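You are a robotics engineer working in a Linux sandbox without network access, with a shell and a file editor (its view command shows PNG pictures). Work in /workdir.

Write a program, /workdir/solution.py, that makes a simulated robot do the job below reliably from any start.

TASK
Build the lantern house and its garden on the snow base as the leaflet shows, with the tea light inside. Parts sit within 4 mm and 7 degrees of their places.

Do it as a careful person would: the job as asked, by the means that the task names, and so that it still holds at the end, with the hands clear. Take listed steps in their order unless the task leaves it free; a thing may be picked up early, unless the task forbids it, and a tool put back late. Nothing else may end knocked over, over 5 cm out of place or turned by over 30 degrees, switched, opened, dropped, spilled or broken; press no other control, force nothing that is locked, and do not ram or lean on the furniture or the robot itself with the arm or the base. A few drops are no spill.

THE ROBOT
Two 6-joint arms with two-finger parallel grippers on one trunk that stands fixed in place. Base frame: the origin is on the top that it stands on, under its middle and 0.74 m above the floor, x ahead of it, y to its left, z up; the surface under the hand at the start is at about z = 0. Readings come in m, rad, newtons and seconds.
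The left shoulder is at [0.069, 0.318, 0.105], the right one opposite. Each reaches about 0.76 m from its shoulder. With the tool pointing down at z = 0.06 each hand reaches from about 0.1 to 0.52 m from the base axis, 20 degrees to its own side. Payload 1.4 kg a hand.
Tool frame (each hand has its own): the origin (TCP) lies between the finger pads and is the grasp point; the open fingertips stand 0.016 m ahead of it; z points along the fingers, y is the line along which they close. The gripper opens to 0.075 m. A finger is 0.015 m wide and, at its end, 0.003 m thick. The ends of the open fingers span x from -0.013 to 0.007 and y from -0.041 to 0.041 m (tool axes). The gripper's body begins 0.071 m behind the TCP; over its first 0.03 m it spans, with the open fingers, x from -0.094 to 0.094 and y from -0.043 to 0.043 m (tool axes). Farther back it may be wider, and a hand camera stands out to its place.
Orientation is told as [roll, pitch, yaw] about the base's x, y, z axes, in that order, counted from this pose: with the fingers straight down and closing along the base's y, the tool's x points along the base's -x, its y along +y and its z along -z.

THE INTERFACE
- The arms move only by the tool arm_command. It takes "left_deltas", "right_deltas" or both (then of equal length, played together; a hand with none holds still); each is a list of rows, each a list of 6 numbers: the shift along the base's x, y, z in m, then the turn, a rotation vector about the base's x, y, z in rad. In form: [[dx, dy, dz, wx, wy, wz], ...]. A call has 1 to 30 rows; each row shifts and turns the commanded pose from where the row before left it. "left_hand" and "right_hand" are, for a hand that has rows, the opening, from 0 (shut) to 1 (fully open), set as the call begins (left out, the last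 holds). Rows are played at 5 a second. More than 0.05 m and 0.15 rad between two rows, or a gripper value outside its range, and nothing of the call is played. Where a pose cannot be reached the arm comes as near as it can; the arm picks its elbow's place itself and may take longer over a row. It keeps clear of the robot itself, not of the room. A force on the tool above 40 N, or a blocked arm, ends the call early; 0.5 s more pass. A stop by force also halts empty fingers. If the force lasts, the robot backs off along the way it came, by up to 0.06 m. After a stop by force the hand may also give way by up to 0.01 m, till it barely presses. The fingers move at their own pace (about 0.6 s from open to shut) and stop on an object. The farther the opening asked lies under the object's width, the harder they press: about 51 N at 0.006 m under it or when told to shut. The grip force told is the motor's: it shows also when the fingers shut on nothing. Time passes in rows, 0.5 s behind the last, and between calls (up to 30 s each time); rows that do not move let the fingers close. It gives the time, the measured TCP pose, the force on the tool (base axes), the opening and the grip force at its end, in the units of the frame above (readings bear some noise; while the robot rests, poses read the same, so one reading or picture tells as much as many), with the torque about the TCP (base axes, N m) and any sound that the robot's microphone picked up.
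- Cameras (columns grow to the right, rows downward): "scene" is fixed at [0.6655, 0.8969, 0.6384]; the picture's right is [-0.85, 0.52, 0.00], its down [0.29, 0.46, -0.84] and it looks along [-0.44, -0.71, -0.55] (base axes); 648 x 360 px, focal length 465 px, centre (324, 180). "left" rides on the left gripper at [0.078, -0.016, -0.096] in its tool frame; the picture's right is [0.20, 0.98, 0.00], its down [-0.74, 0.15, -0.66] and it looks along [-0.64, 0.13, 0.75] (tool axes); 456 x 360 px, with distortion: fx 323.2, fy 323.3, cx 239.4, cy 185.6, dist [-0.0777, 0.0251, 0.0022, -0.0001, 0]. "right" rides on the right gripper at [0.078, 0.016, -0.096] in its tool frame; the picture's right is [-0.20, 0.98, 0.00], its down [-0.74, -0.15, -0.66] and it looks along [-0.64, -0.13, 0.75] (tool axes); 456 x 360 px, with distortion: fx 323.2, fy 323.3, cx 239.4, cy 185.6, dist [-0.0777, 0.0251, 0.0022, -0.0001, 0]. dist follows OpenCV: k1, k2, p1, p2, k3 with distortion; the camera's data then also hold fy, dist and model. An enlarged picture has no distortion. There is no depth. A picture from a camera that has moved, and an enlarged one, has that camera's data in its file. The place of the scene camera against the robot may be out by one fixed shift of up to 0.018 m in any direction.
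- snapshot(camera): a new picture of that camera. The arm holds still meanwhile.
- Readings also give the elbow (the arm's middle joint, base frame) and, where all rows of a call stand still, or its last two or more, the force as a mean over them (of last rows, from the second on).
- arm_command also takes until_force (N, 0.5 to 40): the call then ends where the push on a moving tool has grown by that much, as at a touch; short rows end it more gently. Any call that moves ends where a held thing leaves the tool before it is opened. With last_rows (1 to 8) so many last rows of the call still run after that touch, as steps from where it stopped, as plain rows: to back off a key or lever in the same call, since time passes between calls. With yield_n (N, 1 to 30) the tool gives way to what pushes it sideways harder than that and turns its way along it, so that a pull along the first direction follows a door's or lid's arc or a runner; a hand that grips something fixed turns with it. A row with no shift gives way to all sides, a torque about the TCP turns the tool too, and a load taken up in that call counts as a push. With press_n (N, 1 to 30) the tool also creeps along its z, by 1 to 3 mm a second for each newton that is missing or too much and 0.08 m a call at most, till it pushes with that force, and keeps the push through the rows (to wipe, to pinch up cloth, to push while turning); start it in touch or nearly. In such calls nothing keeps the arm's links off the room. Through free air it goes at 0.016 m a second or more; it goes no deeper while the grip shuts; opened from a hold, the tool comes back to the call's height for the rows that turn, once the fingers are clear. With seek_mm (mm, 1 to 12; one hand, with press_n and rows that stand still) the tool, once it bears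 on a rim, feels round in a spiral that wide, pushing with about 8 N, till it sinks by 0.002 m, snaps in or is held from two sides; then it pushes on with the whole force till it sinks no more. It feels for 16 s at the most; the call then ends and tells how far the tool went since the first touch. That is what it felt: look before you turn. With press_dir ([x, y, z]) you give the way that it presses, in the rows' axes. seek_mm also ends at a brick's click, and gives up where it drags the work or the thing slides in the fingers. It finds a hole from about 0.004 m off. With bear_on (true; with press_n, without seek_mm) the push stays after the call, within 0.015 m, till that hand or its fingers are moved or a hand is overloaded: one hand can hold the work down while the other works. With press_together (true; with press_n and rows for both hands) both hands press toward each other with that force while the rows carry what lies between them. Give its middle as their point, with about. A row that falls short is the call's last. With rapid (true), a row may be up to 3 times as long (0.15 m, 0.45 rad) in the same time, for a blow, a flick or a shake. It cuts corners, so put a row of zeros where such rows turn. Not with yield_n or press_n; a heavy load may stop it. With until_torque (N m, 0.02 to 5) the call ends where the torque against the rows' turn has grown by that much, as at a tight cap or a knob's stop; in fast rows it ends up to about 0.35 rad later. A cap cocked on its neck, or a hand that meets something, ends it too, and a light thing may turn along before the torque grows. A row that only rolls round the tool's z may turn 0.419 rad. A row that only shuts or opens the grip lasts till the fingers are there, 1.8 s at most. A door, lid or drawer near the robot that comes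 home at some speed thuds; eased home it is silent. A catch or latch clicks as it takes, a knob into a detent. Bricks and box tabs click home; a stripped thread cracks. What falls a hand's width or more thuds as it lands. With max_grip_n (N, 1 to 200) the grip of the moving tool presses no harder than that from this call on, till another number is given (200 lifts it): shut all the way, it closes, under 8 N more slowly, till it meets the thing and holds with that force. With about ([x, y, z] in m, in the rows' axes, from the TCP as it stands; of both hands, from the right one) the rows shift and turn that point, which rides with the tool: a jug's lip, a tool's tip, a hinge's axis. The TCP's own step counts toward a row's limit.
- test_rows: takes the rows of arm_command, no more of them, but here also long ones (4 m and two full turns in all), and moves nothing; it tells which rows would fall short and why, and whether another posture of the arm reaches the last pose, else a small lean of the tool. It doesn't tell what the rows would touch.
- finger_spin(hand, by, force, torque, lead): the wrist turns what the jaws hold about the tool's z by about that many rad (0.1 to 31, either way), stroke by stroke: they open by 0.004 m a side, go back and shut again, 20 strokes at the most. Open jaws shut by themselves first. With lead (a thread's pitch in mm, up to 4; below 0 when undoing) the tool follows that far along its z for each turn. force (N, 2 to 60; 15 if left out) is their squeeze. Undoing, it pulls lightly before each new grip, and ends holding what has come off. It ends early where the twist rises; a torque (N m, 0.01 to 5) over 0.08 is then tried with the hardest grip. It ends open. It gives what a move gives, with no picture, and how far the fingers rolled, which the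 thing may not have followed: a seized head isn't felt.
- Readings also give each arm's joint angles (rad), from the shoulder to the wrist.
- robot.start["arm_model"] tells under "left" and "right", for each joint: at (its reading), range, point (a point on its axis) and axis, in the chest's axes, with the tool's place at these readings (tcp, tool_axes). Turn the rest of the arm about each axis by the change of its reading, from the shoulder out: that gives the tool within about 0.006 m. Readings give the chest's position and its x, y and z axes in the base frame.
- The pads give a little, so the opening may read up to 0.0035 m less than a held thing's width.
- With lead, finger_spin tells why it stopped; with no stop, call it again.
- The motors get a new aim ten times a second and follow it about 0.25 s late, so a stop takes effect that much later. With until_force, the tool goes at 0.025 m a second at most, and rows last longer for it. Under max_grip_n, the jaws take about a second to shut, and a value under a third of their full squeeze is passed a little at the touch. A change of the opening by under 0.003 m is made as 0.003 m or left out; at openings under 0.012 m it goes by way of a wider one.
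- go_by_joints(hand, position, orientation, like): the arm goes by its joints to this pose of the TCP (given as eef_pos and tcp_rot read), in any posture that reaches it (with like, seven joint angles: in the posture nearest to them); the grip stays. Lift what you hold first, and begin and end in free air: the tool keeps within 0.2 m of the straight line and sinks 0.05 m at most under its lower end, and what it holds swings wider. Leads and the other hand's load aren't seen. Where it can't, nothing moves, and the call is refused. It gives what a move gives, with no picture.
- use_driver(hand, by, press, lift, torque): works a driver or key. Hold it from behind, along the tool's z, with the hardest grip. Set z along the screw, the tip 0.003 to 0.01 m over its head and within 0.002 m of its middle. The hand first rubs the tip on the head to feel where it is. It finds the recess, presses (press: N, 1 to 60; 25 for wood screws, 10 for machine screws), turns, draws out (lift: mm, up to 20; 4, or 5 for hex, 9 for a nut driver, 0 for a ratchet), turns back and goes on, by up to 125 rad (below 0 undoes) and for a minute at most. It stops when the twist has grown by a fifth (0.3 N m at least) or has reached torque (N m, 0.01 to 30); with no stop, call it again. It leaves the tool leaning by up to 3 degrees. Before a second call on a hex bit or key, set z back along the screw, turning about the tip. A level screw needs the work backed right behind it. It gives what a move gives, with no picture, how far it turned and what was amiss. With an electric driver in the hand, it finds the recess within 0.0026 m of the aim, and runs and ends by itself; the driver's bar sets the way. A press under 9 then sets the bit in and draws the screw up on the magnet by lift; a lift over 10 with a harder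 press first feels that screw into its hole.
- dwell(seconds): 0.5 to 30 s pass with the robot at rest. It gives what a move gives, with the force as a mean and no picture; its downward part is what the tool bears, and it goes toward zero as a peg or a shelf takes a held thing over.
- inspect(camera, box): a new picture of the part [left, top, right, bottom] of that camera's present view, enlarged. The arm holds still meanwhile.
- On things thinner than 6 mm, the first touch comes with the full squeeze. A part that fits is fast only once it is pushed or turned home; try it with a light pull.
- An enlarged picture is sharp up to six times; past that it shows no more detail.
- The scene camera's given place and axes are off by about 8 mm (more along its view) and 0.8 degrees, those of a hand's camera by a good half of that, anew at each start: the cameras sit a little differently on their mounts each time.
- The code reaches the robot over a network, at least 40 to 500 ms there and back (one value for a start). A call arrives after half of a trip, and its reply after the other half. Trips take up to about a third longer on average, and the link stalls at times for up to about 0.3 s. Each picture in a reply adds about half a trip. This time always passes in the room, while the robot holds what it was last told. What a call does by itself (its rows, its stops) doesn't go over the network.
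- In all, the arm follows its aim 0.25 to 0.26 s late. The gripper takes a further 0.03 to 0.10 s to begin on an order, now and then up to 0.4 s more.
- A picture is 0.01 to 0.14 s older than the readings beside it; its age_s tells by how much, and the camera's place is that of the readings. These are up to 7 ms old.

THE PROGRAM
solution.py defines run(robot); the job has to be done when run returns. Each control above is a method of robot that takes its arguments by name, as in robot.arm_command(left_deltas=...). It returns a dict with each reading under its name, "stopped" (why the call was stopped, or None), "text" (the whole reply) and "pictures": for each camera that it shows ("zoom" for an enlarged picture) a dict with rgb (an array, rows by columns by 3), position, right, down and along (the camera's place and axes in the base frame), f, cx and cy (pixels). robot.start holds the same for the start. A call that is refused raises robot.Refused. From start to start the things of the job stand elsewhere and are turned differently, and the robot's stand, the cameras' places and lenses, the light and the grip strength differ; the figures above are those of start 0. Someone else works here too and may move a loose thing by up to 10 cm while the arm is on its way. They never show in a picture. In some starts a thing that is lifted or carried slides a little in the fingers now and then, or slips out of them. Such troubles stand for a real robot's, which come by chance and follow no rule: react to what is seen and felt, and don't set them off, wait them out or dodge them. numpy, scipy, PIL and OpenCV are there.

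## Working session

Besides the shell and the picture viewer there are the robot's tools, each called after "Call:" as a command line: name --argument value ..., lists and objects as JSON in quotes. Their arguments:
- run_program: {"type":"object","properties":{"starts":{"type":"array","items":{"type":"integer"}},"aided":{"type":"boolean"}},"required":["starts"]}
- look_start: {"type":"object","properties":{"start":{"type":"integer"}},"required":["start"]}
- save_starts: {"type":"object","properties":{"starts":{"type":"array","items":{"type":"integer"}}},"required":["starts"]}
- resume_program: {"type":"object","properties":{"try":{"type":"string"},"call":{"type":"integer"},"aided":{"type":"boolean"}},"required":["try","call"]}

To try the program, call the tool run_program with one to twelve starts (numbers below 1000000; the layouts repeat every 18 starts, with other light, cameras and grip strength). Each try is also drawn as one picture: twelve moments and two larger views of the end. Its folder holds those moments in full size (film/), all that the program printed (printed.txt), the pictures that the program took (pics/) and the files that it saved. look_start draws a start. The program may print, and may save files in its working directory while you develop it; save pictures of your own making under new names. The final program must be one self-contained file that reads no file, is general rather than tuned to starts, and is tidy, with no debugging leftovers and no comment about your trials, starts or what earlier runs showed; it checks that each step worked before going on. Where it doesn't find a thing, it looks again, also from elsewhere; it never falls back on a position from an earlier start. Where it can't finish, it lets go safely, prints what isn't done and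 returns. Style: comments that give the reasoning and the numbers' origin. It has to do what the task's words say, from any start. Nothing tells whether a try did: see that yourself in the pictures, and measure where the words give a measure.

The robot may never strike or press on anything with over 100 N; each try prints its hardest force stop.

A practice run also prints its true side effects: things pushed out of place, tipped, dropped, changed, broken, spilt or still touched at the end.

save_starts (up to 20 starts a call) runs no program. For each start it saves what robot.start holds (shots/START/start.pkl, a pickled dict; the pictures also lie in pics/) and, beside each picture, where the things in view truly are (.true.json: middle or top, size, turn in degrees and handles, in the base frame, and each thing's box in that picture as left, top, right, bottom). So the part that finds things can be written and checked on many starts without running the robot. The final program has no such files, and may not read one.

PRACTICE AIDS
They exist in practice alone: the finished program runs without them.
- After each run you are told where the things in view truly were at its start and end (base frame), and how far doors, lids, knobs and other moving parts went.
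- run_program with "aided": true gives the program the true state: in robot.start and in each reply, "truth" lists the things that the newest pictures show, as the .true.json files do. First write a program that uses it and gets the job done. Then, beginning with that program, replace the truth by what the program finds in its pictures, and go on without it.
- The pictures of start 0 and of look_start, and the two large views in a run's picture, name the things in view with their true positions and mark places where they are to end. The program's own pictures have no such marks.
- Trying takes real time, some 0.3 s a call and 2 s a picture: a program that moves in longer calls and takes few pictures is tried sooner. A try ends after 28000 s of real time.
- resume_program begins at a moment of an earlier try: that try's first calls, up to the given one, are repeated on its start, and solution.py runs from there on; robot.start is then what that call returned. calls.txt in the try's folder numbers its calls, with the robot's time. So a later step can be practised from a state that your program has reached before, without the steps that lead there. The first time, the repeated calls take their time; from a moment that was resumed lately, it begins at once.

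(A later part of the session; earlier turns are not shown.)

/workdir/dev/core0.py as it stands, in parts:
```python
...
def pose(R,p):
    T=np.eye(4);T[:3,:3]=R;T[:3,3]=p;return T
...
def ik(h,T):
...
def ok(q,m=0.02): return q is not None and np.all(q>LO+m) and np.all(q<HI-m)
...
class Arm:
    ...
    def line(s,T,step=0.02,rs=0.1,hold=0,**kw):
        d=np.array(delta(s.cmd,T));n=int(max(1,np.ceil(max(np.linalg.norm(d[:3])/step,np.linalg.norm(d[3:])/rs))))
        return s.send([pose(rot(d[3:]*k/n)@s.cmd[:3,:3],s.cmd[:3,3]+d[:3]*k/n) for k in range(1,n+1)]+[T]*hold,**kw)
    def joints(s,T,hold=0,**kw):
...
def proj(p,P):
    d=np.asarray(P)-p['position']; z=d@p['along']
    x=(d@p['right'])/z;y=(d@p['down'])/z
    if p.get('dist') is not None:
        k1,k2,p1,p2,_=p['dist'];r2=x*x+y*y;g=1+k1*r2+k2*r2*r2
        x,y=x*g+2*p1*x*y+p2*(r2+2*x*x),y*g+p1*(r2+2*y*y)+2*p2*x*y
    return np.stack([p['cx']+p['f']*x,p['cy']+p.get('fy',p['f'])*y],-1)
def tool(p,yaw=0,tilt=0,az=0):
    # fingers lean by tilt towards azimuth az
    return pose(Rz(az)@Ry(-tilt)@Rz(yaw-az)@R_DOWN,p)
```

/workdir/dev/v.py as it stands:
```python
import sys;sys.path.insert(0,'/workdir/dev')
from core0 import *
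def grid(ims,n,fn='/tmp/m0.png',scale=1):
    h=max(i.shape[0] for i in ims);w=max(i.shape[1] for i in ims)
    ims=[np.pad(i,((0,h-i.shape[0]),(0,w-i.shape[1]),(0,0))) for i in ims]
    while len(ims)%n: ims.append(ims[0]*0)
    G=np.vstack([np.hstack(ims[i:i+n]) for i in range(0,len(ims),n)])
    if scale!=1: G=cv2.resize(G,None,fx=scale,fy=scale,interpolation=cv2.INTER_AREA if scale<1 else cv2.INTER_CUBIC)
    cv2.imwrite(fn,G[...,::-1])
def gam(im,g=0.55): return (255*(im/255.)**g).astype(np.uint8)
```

View /tmp/m0.png

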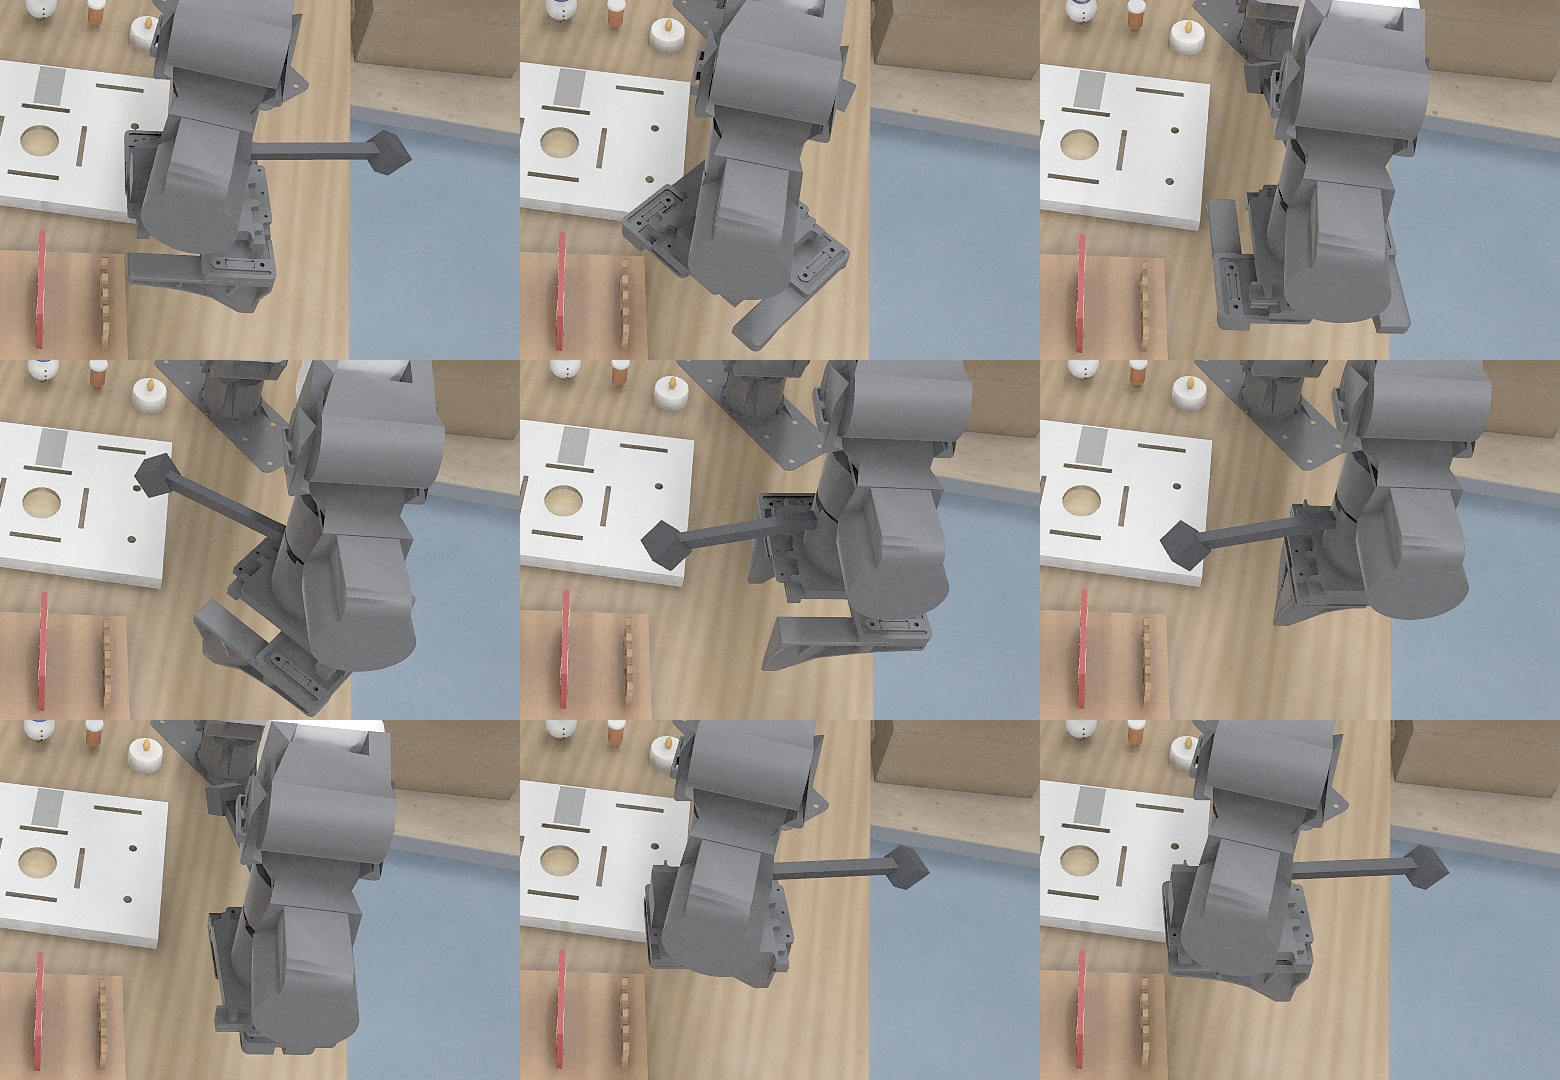

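View /tmp/m1.png

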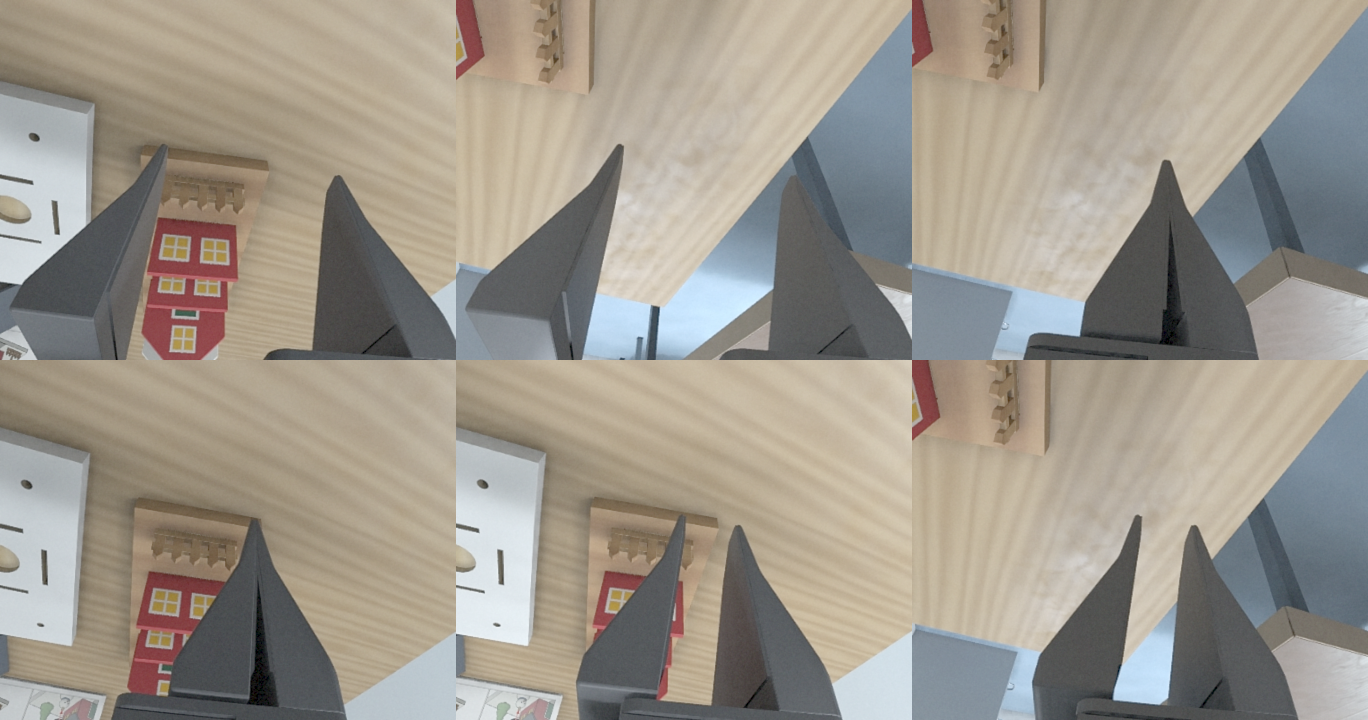

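```bash
cd /workdir; cat > dev/e2.py <<'E'
def run(robot):
    A=Arm(robot,'left');out=[]
    p=robot.start['pictures']['scene']
    A.joints(tool([0.3,0.56,0.25],0.8,0.6,0.8))
    P=np.array([0.50,0.45,0.40])
    d=P-p['position'];d/=np.linalg.norm(d)
    z=np.cross(d,[0,0,1.]);z/=np.linalg.norm(z)
    if z[0]<0:z=-z
    for name in ('y','-y','x','-x'):
        s=-1 if name[0]=='-' else 1
        if name[-1]=='y': y=s*d;x=np.cross(y,z)
        else: x=s*d;y=np.cross(z,x)
        T=pose(np.stack([x,y,z],1),P+z*0.06+x*0.03)
        if not ok(ik('left',T)): print('no',name,ik('left',T));continue
        for g in (1,0.1):
            A.joints(T,hold=4,left_hand=g)
            c=proj(p,P-z*0.03)
            rr=robot.inspect(camera='scene',box=[int(c[0]-140),int(max(0,c[1]-100)),int(c[0]+140),int(min(c[1]+100,360))])
            out.append((A.T,A.r['left_finger_gap'],rr['pictures']['zoom'],name))
    pickle.dump(out,open('out.pkl','wb'))
E
cat dev/core0.py dev/e2.py > solution.py
```

```text
(no output)
```

Call:
run_program --starts '[13]'

```text
start 13: the program ran to its end; ended at 17 s after 9 calls; force stops 0; side effects: none; picture: runs/005_start13/film.png
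truly, at the start (base frame, m): snow base middle [0.298, 0.22, 0.01], turned -131.0 degrees; battery tea light middle [0.347, 0.064, 0.019], turned -99.0 degrees; red door gable middle [0.463, 0.387, 0.066], turned -135.0 degrees; white back gable middle [0.502, 0.348, 0.066], turned -135.0 degrees; side wall middle [0.385, 0.465, 0.043], turned -135.0 degrees; side wall middle [0.424, 0.426, 0.043], turned -135.0 degrees; picket fence middle [0.346, 0.504, 0.029], turned -135.0 degrees; grey roof middle [0.444, 0.13, 0.04], turned -133.0 degrees; orange chimney middle [0.146, 0.319, 0.021], turned -29.0 degrees; tall fir tree middle [0.125, -0.107, 0.055], turned -113.0 degrees; small fir tree middle [-0.042, 0.08, 0.038], turned -97.0 degrees; wooden snowman middle [0.231, -0.189, 0.038], turned -172.0 degrees; star post middle [0.187, -0.021, 0.063], turned -132.0 degrees; black top hat middle [0.324, -0.174, 0.009], turned -30.0 degrees; garden block middle [0.21, 0.005, 0.008], turned -132.0 degrees; wall block middle [0.428, 0.423, 0.008], turned -135.0 degrees
truly, at the end (base frame, m): snow base middle [0.298, 0.22, 0.01], turned -131.0 degrees; battery tea light middle [0.347, 0.064, 0.019], turned -99.0 degrees; red door gable middle [0.463, 0.387, 0.066], turned -135.0 degrees; white back gable middle [0.502, 0.348, 0.066], turned -135.0 degrees; side wall middle [0.385, 0.465, 0.043], turned -135.0 degrees; side wall middle [0.424, 0.426, 0.043], turned -135.0 degrees; picket fence middle [0.346, 0.504, 0.029], turned -135.0 degrees; grey roof middle [0.444, 0.13, 0.04], turned -133.0 degrees; orange chimney middle [0.146, 0.319, 0.021], turned -29.0 degrees; tall fir tree middle [0.125, -0.107, 0.055], turned -113.0 degrees; wooden snowman middle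 [0.231, -0.189, 0.038], turned -172.0 degrees; star post middle [0.187, -0.021, 0.063], turned -132.0 degrees; black top hat middle [0.324, -0.174, 0.009], turned -30.0 degrees; garden block middle [0.21, 0.005, 0.008], turned -132.0 degrees; lantern house leaflet middle [0.556, -0.004, 0.133], turned -135.0 degrees; wall block middle [0.428, 0.423, 0.008], turned -135.0 degrees
no y [-0.4374  0.0865  1.6259 -0.1416  1.1916  2.1083]
no -x [-0.3881  0.0594  1.6745 -0.163   1.241  -2.6041]
```

```bash
cd /workdir; python3 - <<'E'
import sys,glob;sys.path.insert(0,'/workdir/dev')
from v import *
o=pickle.load(open(sorted(glob.glob('runs/*_start13/out.pkl'))[-1],'rb'))
ims=[]
for T,g,z,n in o:
    u,v=np.meshgrid(np.arange(-0.26,0.04,0.0004),np.arange(-0.13,0.13,0.0004))
    P=T[:3,3]+u[...,None]*T[:3,2]+v[...,None]*(T[:3,0] if n[-1]=='y' else T[:3,1])
    uv=proj(z,P).astype(np.float32)
    im=gam(cv2.remap(z['rgb'],uv[...,0],uv[...,1],cv2.INTER_CUBIC),0.5).copy()
    for a in np.arange(-0.26,0.04,0.02):
        X=int((a+0.26)/0.0004);cv2.line(im,(X,0),(X,700),(255,0,0) if abs(a)<1e-6 else (0,200,200),1);cv2.putText(im,'%d'%round(a*1000),(X,10),0,0.35,(255,255,0))
    for a in np.arange(-0.12,0.13,0.02):
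        X=int((a+0.13)/0.0004);cv2.line(im,(0,X),(800,X),(255,0,0) if abs(a)<1e-6 else (0,200,200),1);cv2.putText(im,'%d'%round(a*1000),(0,X),0,0.35,(255,255,0))
    cv2.putText(im,n,(600,40),0,1,(255,255,0))
    ims.append(im)
grid(ims[:4],2);print([x[3] for x in o])
E
```

```text
['-y', '-y', 'x', 'x']
```

View /tmp/m0.png

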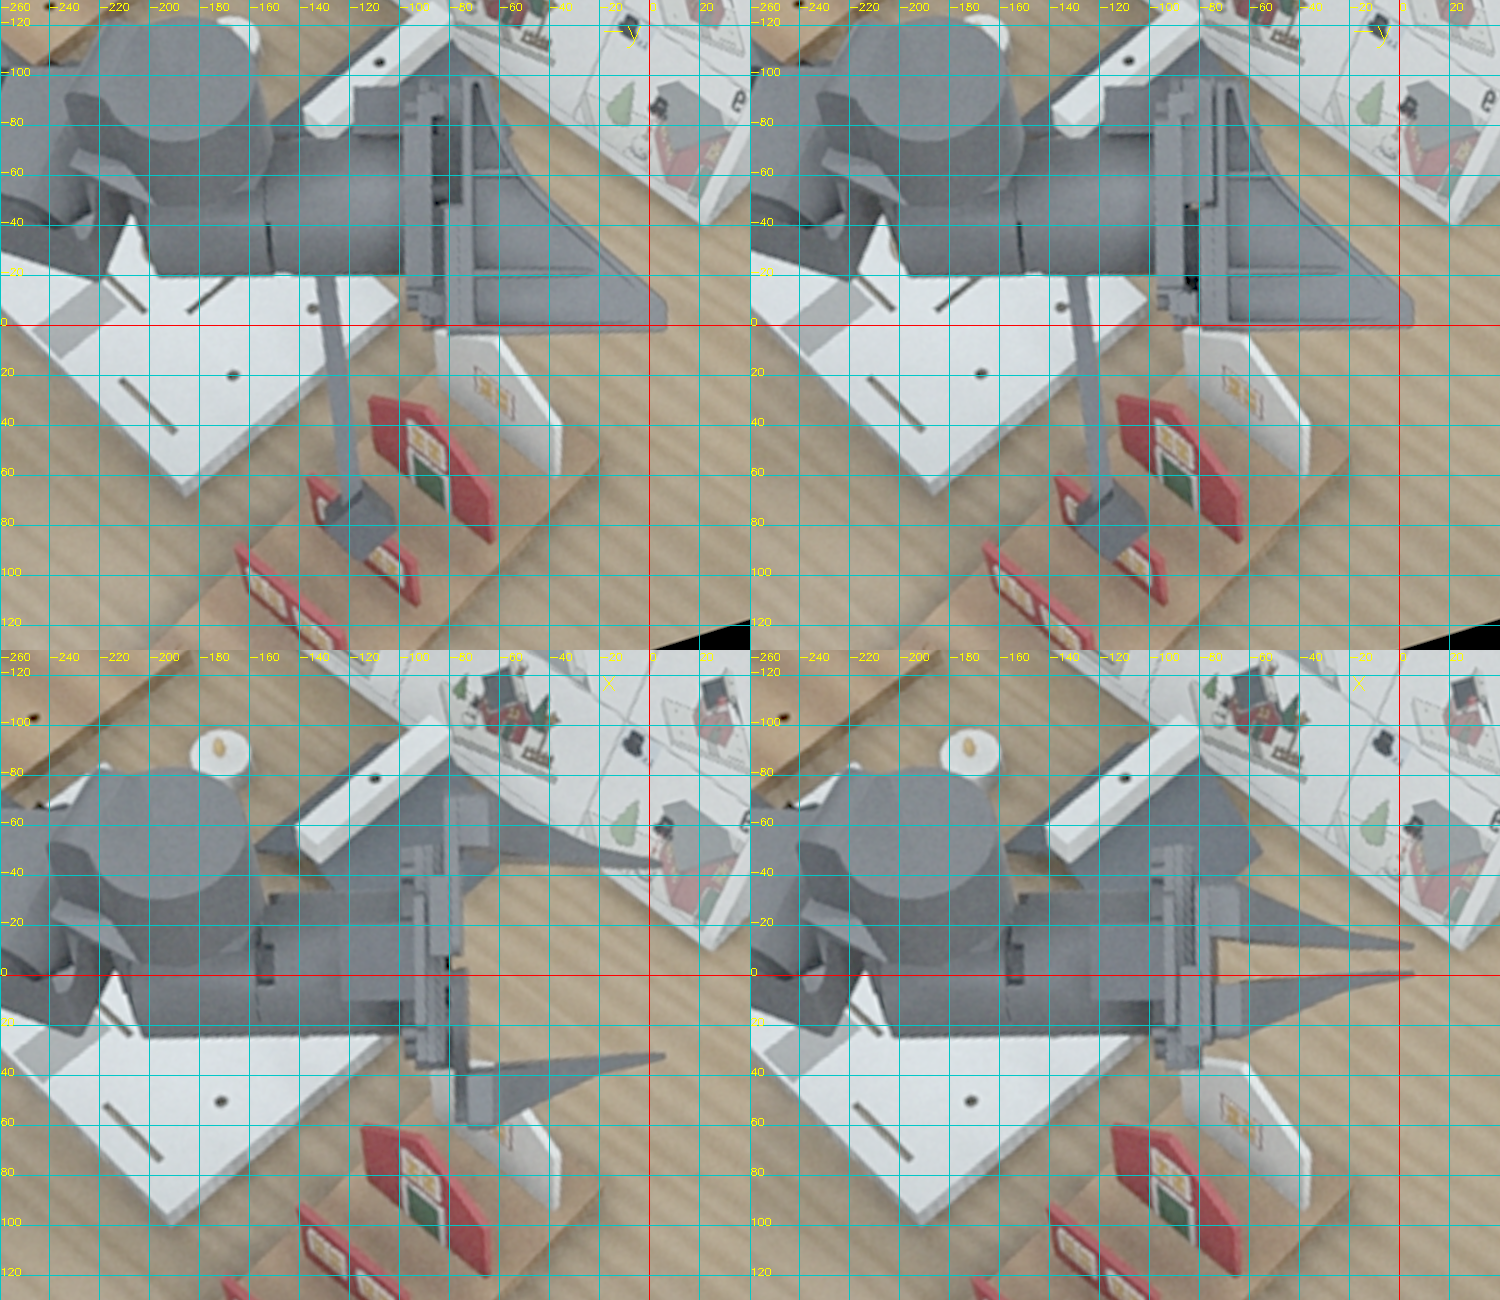

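```bash
cd /workdir
python3 - <<'E'
import sys,glob;sys.path.insert(0,'/workdir/dev')
from v import *
o=pickle.load(open('runs/003_start12/out.pkl','rb'))
z=o['zooms'][0][1];im=z['rgb']
g=im.min(2).astype(np.float32)
m=(g>0.75*np.percentile(g,90)).astype(np.uint8)
n,l,st,c=cv2.connectedComponentsWithStats(m);k=1+np.argmax(st[1:,4])
cs,_=cv2.findContours((l==k).astype(np.uint8),cv2.RETR_EXTERNAL,cv2.CHAIN_APPROX_NONE)
ap=cv2.approxPolyDP(cv2.convexHull(cs[0]),8,True)[:,0];print(ap)
grid([im],1,scale=2)
E
```

```text
[[345  27]
 [493 139]
 [321 358]
 [285 359]
 [154 247]]
```

View /tmp/m0.png

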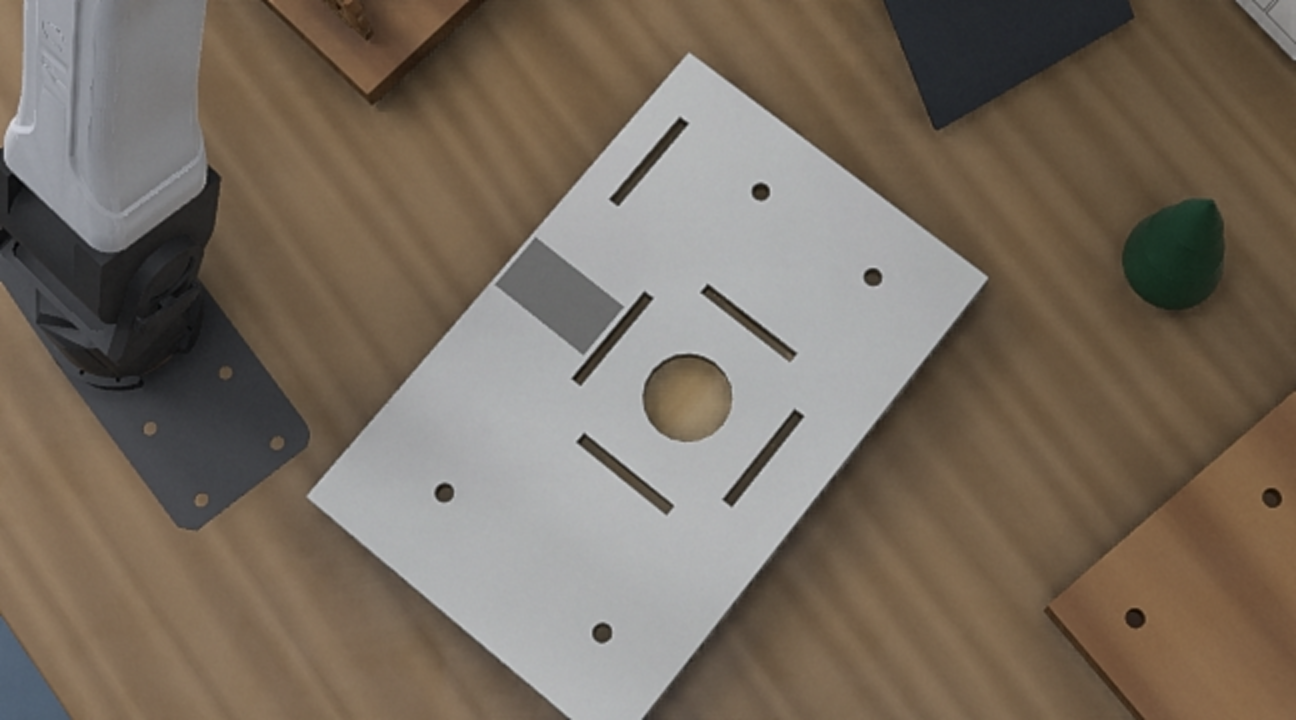

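```bash
cd /workdir; python3 - <<'E'
import sys,glob;sys.path.insert(0,'/workdir/dev')
from v import *
from scipy.ndimage import map_coordinates
o=pickle.load(open('runs/003_start12/out.pkl','rb'))
z=o['zooms'][0][1];im=z['rgb'];g=im[...,2].astype(float)
C=np.array([[344,26.5],[494,139],[304,379],[153.5,248]])
L=[]
for i in range(4):
    a,b=C[i],C[(i+1)%4];t=(b-a)/np.linalg.norm(b-a);n=np.array([t[1],-t[0]]);pts=[]
    for s in np.linspace(0.1,0.85 if i!=2 else 0.95,60):
        p=a+s*(b-a)
        if p[1]>350: continue
        k=np.arange(-5,5,0.1);pr=map_coordinates(g,[p[1]+k*n[1],p[0]+k*n[0]],order=3)
        j=np.argmin(np.gradient(pr));pts.append(p+k[j]*n)
    vx,vy,x0,y0=cv2.fitLine(np.float32(pts),cv2.DIST_HUBER,0,.01,.01).ravel()
    L.append(np.array([vy,-vx,vx*y0-vy*x0]))
C2=np.array([np.cross(L[i-1],L[i]) for i in range(4)]);C2=C2[:,:2]/C2[:,2:];print(C2)
uv=np.array([[-130,-85],[-130,85],[130,85],[130,-85]])
H=cv2.getPerspectiveTransform(np.float32(C2),np.float32((uv*[1,-1]+[135,90])*5))
w=cv2.warpPerspective(im,H,(1350,900),flags=cv2.INTER_CUBIC)
m=(w[...,2]<0.5*(180+50)).astype(np.uint8)
for thr in (115,150):
  n,l,st,c=cv2.connectedComponentsWithStats((w[...,2]<thr).astype(np.uint8))
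  for k in range(1,n):
    if 200<st[k,4]<60000:
        ys,xs=np.nonzero(l==k)
        print(thr,np.round([c[k,0]/5-135,90-c[k,1]/5],2),np.round([xs.std()*12**.5/5,ys.std()*12**.5/5,xs.std()*4/5],2))
E
```

```text
[[344.0638  25.5697]
 [494.0006 138.2645]
 [306.315  377.142 ]
 [152.5115 247.7772]]
115 [-5.07 56.91] [50.2   5.2  57.97]
115 [94.97 49.93] [7.27 7.13 8.4 ]
115 [-98.07  44.97] [7.08 7.2  8.17]
115 [-47.63  15.03] [ 5.07 50.03  5.86]
115 [37.49 14.88] [ 5.21 50.    6.02]
115 [-5.08 14.86] [33.41 33.31 38.58]
115 [-98.06 -18.05] [7.13 7.15 8.24]
115 [ -4.94 -27.  ] [50.23  5.27 58.  ]
115 [ -5.13 -57.53] [27.2  50.14 31.41]
115 [ 91.91 -40.03] [7.21 7.18 8.32]
115 [-78.03 -66.01] [49.98  5.26 57.72]
150 [-5.15 56.94] [50.8   5.76 58.66]
150 [94.97 49.93] [7.73 7.67 8.92]
150 [-98.07  44.97] [7.63 7.74 8.81]
150 [-47.6   15.07] [ 5.72 50.55  6.61]
150 [37.47 14.9 ] [ 5.69 50.58  6.57]
150 [-5.04 14.95] [33.94 33.96 39.19]
150 [-98.06 -18.05] [7.65 7.65 8.83]
150 [ -5.11 -26.99] [50.75  5.79 58.6 ]
150 [ -5.13 -57.55] [28.17 51.12 32.52]
150 [ 91.91 -40.04] [7.7  7.8  8.89]
150 [-77.96 -66.01] [50.72  5.81 58.57]
```

```bash
mkdir -p /workdir/src; cd /workdir
cat > src/a_geom.py <<'E'
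import numpy as np
import cv2
from scipy.spatial.transform import Rotation

MM = 0.001
DEG = np.pi / 180
EX, EY, EZ = np.eye(3)


# ---------------------------------------------------------------- geometry

def rot(vector):
    return Rotation.from_rotvec(vector).as_matrix()


def rotvec(matrix):
    return Rotation.from_matrix(matrix).as_rotvec()


def pose(R=None, p=None):
    """4 x 4 pose(s) from rotation(s) and place(s)."""
    R = np.eye(3) if R is None else np.asarray(R, float)
    p = np.zeros(3) if p is None else np.asarray(p, float)
    T = np.zeros(np.broadcast_shapes(R.shape[:-2], p.shape[:-1]) + (4, 4))
    T[..., :3, :3], T[..., :3, 3], T[..., 3, 3] = R, p, 1
    return T


def turn(axis, angle):
    """Pose(s) turned about coordinate axis 0, 1 or 2."""
    c, s = np.cos(angle), np.sin(angle)
    T = np.zeros(np.shape(angle) + (4, 4))
    i, j = (axis + 1) % 3, (axis + 2) % 3
    T[..., axis, axis] = T[..., 3, 3] = 1
    T[..., i, i], T[..., i, j], T[..., j, i], T[..., j, j] = c, -s, s, c
    return T


def shift(x=0.0, y=0.0, z=0.0):
    return pose(p=np.stack(np.broadcast_arrays(x, y, z), -1))


def standing(x, y, z=0.0, yaw=0.0):
    return shift(x, y, z) @ turn(2, yaw)


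def inv(T):
    Rt = np.swapaxes(T[..., :3, :3], -1, -2)
    return pose(Rt, -(Rt @ T[..., :3, 3:])[..., 0])


def apply(T, points):
    """Points (n x 3) carried by one pose, or by each of a stack of poses."""
    return points @ np.swapaxes(T[..., :3, :3], -1, -2) + T[..., None, :3, 3]


def place_of(T):
    return T[..., :3, 3]


def yaw_of(T):
    return np.arctan2(T[..., 1, 0], T[..., 0, 0])


def tilt_of(T):
    return np.arccos(np.clip(T[..., 2, 2], -1, 1))


def norm(v):
    return np.sqrt((np.asarray(v) ** 2).sum(-1))


def unit(v):
    return v / np.maximum(norm(v), 1e-12)[..., None]


def wrap(angle):
    return (angle + np.pi) % (2 * np.pi) - np.pi


def step_between(A, B):
    """Shift and turn (base axes) that lead from pose A to pose B: a row of arm_command."""
    return np.concatenate([place_of(B) - place_of(A), rotvec(B[..., :3, :3] @ np.swapaxes(A[..., :3, :3], -1, -2))], -1)


def stepped(T, step):
    step = np.asarray(step, float)
    return pose(rot(step[..., 3:]) @ T[..., :3, :3], place_of(T) + step[..., :3])


def line(A, B, length, angle):
    """Poses from just after A up to B, at most `length` and `angle` apart."""
    step = step_between(A, B)
    n = int(max(1, np.ceil(max(norm(step[:3]) / length, norm(step[3:]) / angle) - 1e-6)))
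    return stepped(A, np.arange(1, n + 1)[:, None] / n * step)


def combinations(*axes):
    """Every combination of the given values, one flat array for each axis."""
    return [a.ravel() for a in np.meshgrid(*axes, indexing="ij")]
E
cat > src/b_kin.py <<'E'


# ---------------------------------------------------------------- the arms
# Link lengths and joint ranges are those of robot.start["arm_model"], brought to the upright posture.

HANDS = ("left", "right")
SIDE = {"left": 1, "right": -1}
UPPER_ARM, FOREARM, WRIST_DROP = 0.264, (0.245, 0.06), 0.074
SHOULDER_OFFSET = 0.02
WRIST_TO_TCP = np.array([-0.044, 0.0, -0.1663])
JOINT_LOW = np.array([-2.583, -1.536, 0.035, -1.536, 0.035, -2.059])
JOINT_HIGH = np.array([3.019, 2.059, 3.054, 1.536, 3.107, 2.059])
FINGERS_DOWN = pose(np.diag([-1.0, 1.0, -1.0]))
FULL_GAP = 0.075


def arm_foot(hand):
    return np.array([0.06, 0.3 * SIDE[hand], 0.105])


def link_frames(hand, q):
    """Frames of upper arm, forearm, wrist link and tool for joint angles q (... x 6)."""
    s = -SIDE[hand]                                      # the left arm counts three joints the other way
    upper = pose(p=arm_foot(hand)) @ turn(2, s * q[..., 0]) @ shift(x=SHOULDER_OFFSET) @ turn(1, q[..., 1])
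    fore = upper @ shift(z=UPPER_ARM) @ turn(1, q[..., 2] - np.pi / 2)
    wrist = fore @ shift(FOREARM[0], 0, FOREARM[1]) @ turn(1, q[..., 3] - np.pi / 2) @ shift(z=-WRIST_DROP)
    tool = (wrist @ turn(0, -s * (q[..., 4] - np.pi / 2)) @ turn(2, -s * q[..., 5])
            @ pose(p=WRIST_TO_TCP) @ FINGERS_DOWN)
    return upper, fore, wrist, tool


def forward(hand, q):
    return link_frames(hand, q)[-1]


def inverse(hand, T):
    """Joint angles for tool pose(s) T, and how far (rad) they stay from the ends of their ranges."""
    s = -SIDE[hand]
    R = (T @ FINGERS_DOWN)[..., :3, :3]
    w = place_of(T) - R @ WRIST_TO_TCP - arm_foot(hand)
    swing = np.arctan2(w[..., 1], w[..., 0])
    M = turn(2, -swing)[..., :3, :3] @ R
    pitch = np.arctan2(M[..., 0, 2], M[..., 2, 2])
    side = -np.arcsin(np.clip(M[..., 1, 2], -1, 1))
    roll = np.arctan2(M[..., 1, 0], M[..., 1, 1])
    x = np.hypot(w[..., 0], w[..., 1]) - SHOULDER_OFFSET + WRIST_DROP * np.sin(pitch)
    z = w[..., 2] + WRIST_DROP * np.cos(pitch)
    fore = np.hypot(*FOREARM)
    cos_bend = (x * x + z * z - UPPER_ARM ** 2 - fore ** 2) / (2 * UPPER_ARM * fore)
    bend = np.arccos(np.clip(cos_bend, -1, 1))
    q2 = np.arctan2(x, z) - np.arctan2(fore * np.sin(bend), UPPER_ARM + fore * np.cos(bend))
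    q3 = bend + np.arctan2(FOREARM[1], FOREARM[0])
    q = np.stack([s * swing, q2, q3, wrap(pitch - q2 - q3 + np.pi), np.pi / 2 - s * side, -s * roll], -1)
    return q, np.where(np.abs(cos_bend) < 1, joint_room(q), -1.0)


def joint_room(q):
    """Distance from the joints' ends; a nearly straight elbow and a wrist near its singular pose count as ends."""
    room = np.minimum(q - JOINT_LOW, JOINT_HIGH - q)
    return np.minimum(room.min(-1), np.minimum(q[..., 2] - 0.50, 1.1 - np.abs(q[..., 4] - np.pi / 2)))
E
cat > src/c_solid.py <<'E'


# ---------------------------------------------------------------- solids

class Solid:
    """A flat outline (mm) made solid: extruded along y (outline in x, z) or, with no thickness, turned about z."""
    CELL, BORDER = 0.5 * MM, 0.03

    def __init__(self, outline, thickness=None, at=None, paint=None):
        self.outline = np.array(outline, float) * MM
        self.half = None if thickness is None else thickness * MM / 2
        self.at = np.eye(4) if at is None else at
        self.paint = paint
        full = self.outline if self.half else np.vstack([self.outline, self.outline[::-1] * [-1, 1]])
        self.low, self.high = full.min(0) - self.BORDER, full.max(0) + self.BORDER
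        self.cell = max(self.CELL, (self.high - self.low).max() / 400)
        size = np.ceil((self.high - self.low) / self.cell).astype(int) + 1
        mask = np.zeros(size[::-1], np.uint8)
        cv2.fillPoly(mask, [np.round((full - self.low) / self.cell * 16).astype(np.int32)], 1, shift=4)
        outside, inside = (cv2.distanceTransform(m, cv2.DIST_L2, cv2.DIST_MASK_PRECISE) for m in (1 - mask, mask))
        self.table = np.where(mask, 1 - inside, outside) * self.cell

    def distance(self, points):
        """Signed distance of points given in the solid's own frame."""
        u = points[..., 0] if self.half else np.hypot(points[..., 0], points[..., 1])
        v = points[..., 2]
        uc, vc = np.clip(u, self.low[0], self.high[0]), np.clip(v, self.low[1], self.high[1])
        d = self.table[((vc - self.low[1]) / self.cell + 0.5).astype(int), ((uc - self.low[0]) / self.cell + 0.5).astype(int)]
        d = d + 0.8 * np.hypot(u - uc, v - vc)
        if not self.half:
            return d
        e = np.abs(points[..., 1]) - self.half
        return np.minimum(np.maximum(d, e), 0) + np.hypot(np.maximum(d, 0), np.maximum(e, 0))

    def skin(self, spacing):
        """Points on the surface, in the frame of the thing that the solid belongs to."""
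        rim = along(self.outline, spacing, closed=bool(self.half))[0]
        if self.half:
            grid = np.stack(combinations(*(np.arange(a + spacing / 2, b, spacing * 1.5)
                                           for a, b in zip(rim.min(0), rim.max(0)))), -1)
            grid = grid[self.distance(np.insert(grid, 1, 0, 1)) < 0]
            layers = np.linspace(-self.half, self.half, 2 + int(2 * self.half / spacing))
            points = [np.insert(rim, 1, y, 1) for y in layers] + [np.insert(grid, 1, y, 1) for y in layers[[0, -1]]]
        else:
            points = [circle(r, max(1, int(np.ceil(2 * np.pi * r / spacing))))[0] + z * EZ for r, z in rim]
        return apply(self.at, np.vstack(points))


def along(corners, spacing, closed=True, centred=False):
    """Points along a polygon, and the direction of its side at each."""
    ends = np.roll(corners, -1, 0) if closed else corners[1:]
    points, directions = [], []
    for a, b in zip(corners, ends):
        n = max(1, int(round(norm(b - a) / spacing)))
        points.append(a + ((np.arange(n) + 0.5 * centred) / n)[:, None] * (b - a))
        directions.append(np.tile(unit(b - a), (n, 1)))
    if not (closed or centred):
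        points.append(corners[-1:])
        directions.append(directions[-1][:1])
    return np.vstack(points), np.vstack(directions)


def circle(radius, count):
    """Points on a circle about z, and the outward direction at each."""
    a = np.arange(count) * 2 * np.pi / count
    outward = np.stack([np.cos(a), np.sin(a), 0 * a], -1)
    return radius * outward, outward


def rectangle(x0, x1, z0, z1):
    return [(x0, z0), (x1, z0), (x1, z1), (x0, z1)]


def block(length, width, height, paint=None):
    return Solid(rectangle(-length / 2, length / 2, 0, height), width, paint=paint)


def rod(radius, z0, z1, paint=None, at=None):
    return Solid([(0, z0), (radius, z0), (radius, z1), (0, z1)], paint=paint, at=at)


class Body:
    """The shape of a thing: solids in one frame."""

    def __init__(self, *solids):
        self.solids = solids
        self.skin = np.vstack([s.skin(max(6 * MM, (s.high - s.low).max() / 22)) for s in solids])
        self.middle = (self.skin.min(0) + self.skin.max(0)) / 2
        self.radius = norm(self.skin - self.middle).max()

    def distance(self, points):
        return np.min([s.distance(apply(inv(s.at), points)) for s in self.solids], 0)


def finger_balls():
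    """Balls (x, y, z, radius) that fill the finger at +y when shut; outline measured in side views of the gripper."""
    balls = []
    for z in np.array([14, 8, 1, -7, -16, -26, -37, -49, -61]) * MM:
        radius = np.interp(z, [-0.055, -0.04, -0.02, 0, 0.016], [0.028, 0.02, 0.011, 0.006, 0.003]) / 2
        far = np.interp(z - radius / 2, [-0.058, -0.05, -0.038, 0.016], [-0.093, -0.078, -0.056, -0.005])
        count = int(np.ceil((0.006 - far - 2 * radius) / max(0.006, 1.3 * radius))) + 1
        balls += [(x, radius, z, radius) for x in np.linspace(far + radius, 0.006 - radius, count)]
    return np.array(balls)


FINGER_BALLS = finger_balls()
PALM_BALLS = np.array([(x, y, -0.082, 0.012) for x in np.linspace(-0.083, -0.007, 5) for y in np.linspace(-0.034, 0.034, 5)]
                      + [(-0.044, 0, z, 0.032) for z in (-0.112, -0.14, -0.17)] + [(-0.083, 0, -0.1, 0.018)])
# The balls of the links, in the frames of link_frames.
LINK_BALLS = (np.array([(0, 0, z, 0.045) for z in np.linspace(0.05, UPPER_ARM, 5)]),
              np.array([(x, 0, 0.06, 0.045) for x in np.linspace(0.03, FOREARM[0], 6)]),
              np.array([(0, 0, 0.035, 0.04), (0.045, 0, 0, 0.04), (0.045, 0, 0.035, 0.035)]))


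def tool_balls(hand, gap):
    """Balls that fill the gripper with its fingers `gap` apart, and the camera on its stalk (tool frame)."""
    finger = FINGER_BALLS + [0, gap / 2, 0, 0]
    stalk = np.linspace([-0.01, 0, -0.12, 0.008], [0.065, -0.014 * SIDE[hand], -0.11, 0.008], 7)
    camera = [(0.083, -0.017 * SIDE[hand], -0.105, 0.018)]
    return np.vstack([finger, finger * [1, -1, 1, 1], PALM_BALLS, stalk, camera])


def arm_balls(hand, q, in_tool):
    """Centres (... x n x 3) and radii of the balls of a whole arm."""
    groups = LINK_BALLS + (in_tool,)
    centres = [apply(T, balls[:, :3]) for T, balls in zip(link_frames(hand, q), groups)]
    return np.concatenate(centres, -2), np.concatenate([balls[:, 3] for balls in groups])


def clearance(centres, radii, obstacles, enough=0.04):
    """Least gap between each set of balls (k x n x 3) and the obstacles (body, pose, extra margin), up to `enough`."""
    gaps = np.full(centres.shape[:2], float(enough))
    flat = centres.reshape(-1, 3)
    all_radii = np.tile(radii, len(centres))
    squares = (flat ** 2).sum(-1)
    for body, T, margin in obstacles:
        middle = apply(T, body.middle[None])[0]
        near = np.nonzero(squares - 2 * flat @ middle + middle @ middle < (body.radius + margin + enough + all_radii) ** 2)[0]
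        if len(near):
            d = body.distance(apply(inv(T), flat[near])) - all_radii[near] - margin
            gaps.flat[near] = np.minimum(gaps.flat[near], d)
    return gaps.min(1)
E
cat > dev/exp_common.py <<'E'
import pickle, time
np.set_printoptions(precision=4,suppress=True,linewidth=170)
def read_T(r,h): return pose(Rotation.from_euler('xyz',r[h+'_tcp_rot']).as_matrix(),r[h+'_eef_pos'])@FINGERS_DOWN
def read_q(r,h): return np.delete(np.array(r[h+'_joint angles']),2)
def cam_T(p): return pose(np.stack([p['right'],p['down'],p['along']],1),p['position'])
def truth_boxes(tr):
    out=[]
    for x in tr:
        sx,sy,sz=np.array(x['size'])*1000
        if x['tilt']>45: sx=sy=sz;sz=40
        out.append((block(sx,sy,sz),standing(x['centre'][0],x['centre'][1],x['foot_top_z'][0],x['yaw']*DEG),0))
    return out
POLE=[(Body(rod(70,0,500)),shift(-0.06,0,0),0)]
class XArm:
    def __init__(s,robot,h,obs):
        s.robot=robot;s.h=h;s.r=robot.start;s.cmd=read_T(s.r,h);s.obs=obs;s.gap=0.075
        s.mount=inv(s.cmd)@cam_T(s.r['pictures'][h])
    @property
    def T(s): return read_T(s.r,s.h)
    @property
    def q(s): return read_q(s.r,s.h)
    def send(s,Ts,**kw):
        for i in range(0,len(Ts),30):
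            rows=[]
            for T in Ts[i:i+30]:
                rows.append(step_between(s.cmd,T).tolist());s.cmd=T
            s.r=s.robot.arm_command(**{s.h+'_deltas':rows},**kw)
            if s.r['stopped'] or 'out of reach' in s.r['text']: print('STOP',s.r['stopped'],[l for l in s.r['text'].split('\n') if 'reach' in l])
        return s.r
    def clear(s,q):
        c,r=arm_balls(s.h,np.atleast_2d(q),tool_balls(s.h,s.gap))
        return np.minimum(clearance(c,r,s.obs,0.06),(c[...,2]-r).min(1))
    def line(s,T,step=0.02,rs=0.1,hold=0,**kw): return s.send(list(line(s.cmd,T,step,rs))+[T]*hold,**kw)
    def goto(s,T,hold=2,margin=0.025,**kw):
        q0=inverse(s.h,s.cmd)[0];q1=inverse(s.h,T)[0]
        m=min(margin,s.clear(q0)[0]-0.002,s.clear(q1)[0]-0.002)
        rng=np.random.default_rng(0)
        cands=[[q0,q1]]
        for k in range(300):
            up=np.array([0,-0.3,-0.1,-0.3,0,0])
            a=q0+up*rng.uniform(0,2)+rng.normal(0,0.002*k,6);b=q1+up*rng.uniform(0,2)+rng.normal(0,0.002*k,6)
            cands.append([q0,a,b,q1])
        for c in cands:
            Q=np.vstack([np.linspace(a,b,30) for a,b in zip(c,c[1:])])
            if joint_room(Q).min()>0 and s.clear(Q).min()>m: break
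        else: print('no path');return None
        Ts=[]
        for a,b in zip(c,c[1:]):
            n=1
            while True:
                t=forward(s.h,np.linspace(a,b,n+1));D=step_between(t[:-1],t[1:])
                if norm(D[:,:3]).max()<0.035 and norm(D[:,3:]).max()<0.13:break
                n+=1
            Ts+=list(t[1:])
        return s.send(Ts+[T]*hold,**kw)
    def view_poses(s,P,dist,elev,azs=np.arange(0,360,15),rolls=np.arange(0,360,15),off=20,margin=0.03):
        az,ro=combinations(np.array(azs)*DEG,np.array(rolls)*DEG)
        C=pose(p=P)@turn(2,az)@turn(1,np.pi/2+elev*DEG+0*az)@turn(2,ro)@shift(z=-dist)@turn(0,-off*DEG)
        T=C@inv(s.mount);q,room=inverse(s.h,T);T,q=T[room>0.1],q[room>0.1]
        if not len(T): return T,q
        k=s.clear(q)>margin
        return T[k],q[k]
def proj(p,P):
    d=np.asarray(P)-p['position']; z=d@p['along']
    x=(d@p['right'])/z;y=(d@p['down'])/z
    if p.get('dist') is not None:
        k1,k2,p1,p2,_=p['dist'];r2=x*x+y*y;g=1+k1*r2+k2*r2*r2
        x,y=x*g+2*p1*x*y+p2*(r2+2*x*x),y*g+p1*(r2+2*y*y)+2*p2*x*y
    return np.stack([p['cx']+p['f']*x,p['cy']+p.get('fy',p['f'])*y],-1)
def leaf_for(tr):
    b=[x for x in tr if x['name']=='snow base'][0]
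    if not any('leaflet' in x['name'] for x in tr):
        tr=tr+[dict(name='leaflet',centre=[0.645,b['centre'][1],0.133],size=[0.42,0.193,0.265],yaw=-90,tilt=0,foot_top_z=[0,.265])]
    return tr
E
cat > dev/e3.py <<'E'
def run(robot):
    tr=leaf_for(robot.start['truth'])
    obs=[(Body(b),T,m) for b,T,m in truth_boxes(tr)]+POLE
    b=[x for x in tr if x['name']=='snow base'][0]
    B=standing(b['centre'][0],b['centre'][1],0,b['yaw']*DEG)
    out=[];rng=np.random.default_rng(1)
    for h in HANDS:
        A=XArm(robot,h,obs);home=A.cmd
        A.line(stepped(A.cmd,[-0.02,0,0.03,0,-0.15,0]),**{h+'_hand':0});A.gap=0.0;home=A.cmd
        for k in range(25):
            for t in range(20):
                T,q=A.view_poses(place_of(B)+[0,0,0.02],rng.uniform(0.22,0.36),rng.uniform(45,90),off=rng.uniform(8,16),margin=0.035)
                if len(T): break
            else: continue
            T=T[rng.integers(len(T))]
            if A.goto(T,hold=3) is None: continue
            p=robot.snapshot(camera=h)['pictures'][h]
            out.append(dict(h=h,k=k,kind='big',cmd=A.cmd,r={k:v for k,v in A.r.items() if k not in('truth','pictures')},p=p))
            if k%8==0:
                for d in [(0.001,0,0)]*3+[(-0.001,0,0)]*4+[(0,0.001,0)]*3+[(0,-0.001,0)]*4+[(0,0,0.001)]*3+[(0,0,-0.001)]*4+[(0,0.005,0),(0,-0.005,0),(0,0,0.01),(0,0,-0.01)]:
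                    A.line(stepped(A.cmd,list(d)+[0,0,0]),hold=2)
                    p=robot.snapshot(camera=h)['pictures'][h]
                    out.append(dict(h=h,k=k,kind='small',cmd=A.cmd,r={k:v for k,v in A.r.items() if k not in('truth','pictures')},p=p))
        A.goto(home)
    pickle.dump((B,out),open('out.pkl','wb'))
E
cat src/a_geom.py src/b_kin.py src/c_solid.py dev/exp_common.py dev/e3.py > solution.py; python3 -c "
from solution import *
st=pickle.load(open('shots/17/start.pkl','rb'))
for h in HANDS:
  q=read_q(st,h);print(step_between(forward(h,q),read_T(st,h)),inverse(h,forward(h,q))[0]-q,len(tool_balls(h,0.01)))
"
```

```text
[ 0.0001 -0.0003  0.     -0.0003  0.0005  0.    ] [ 0. -0.  0.  0.  0.  0.] 133
[ 0.0004  0.      0.0004  0.0004 -0.0034 -0.002 ] [ 0.  0. -0.  0.  0.  0.] 133
```

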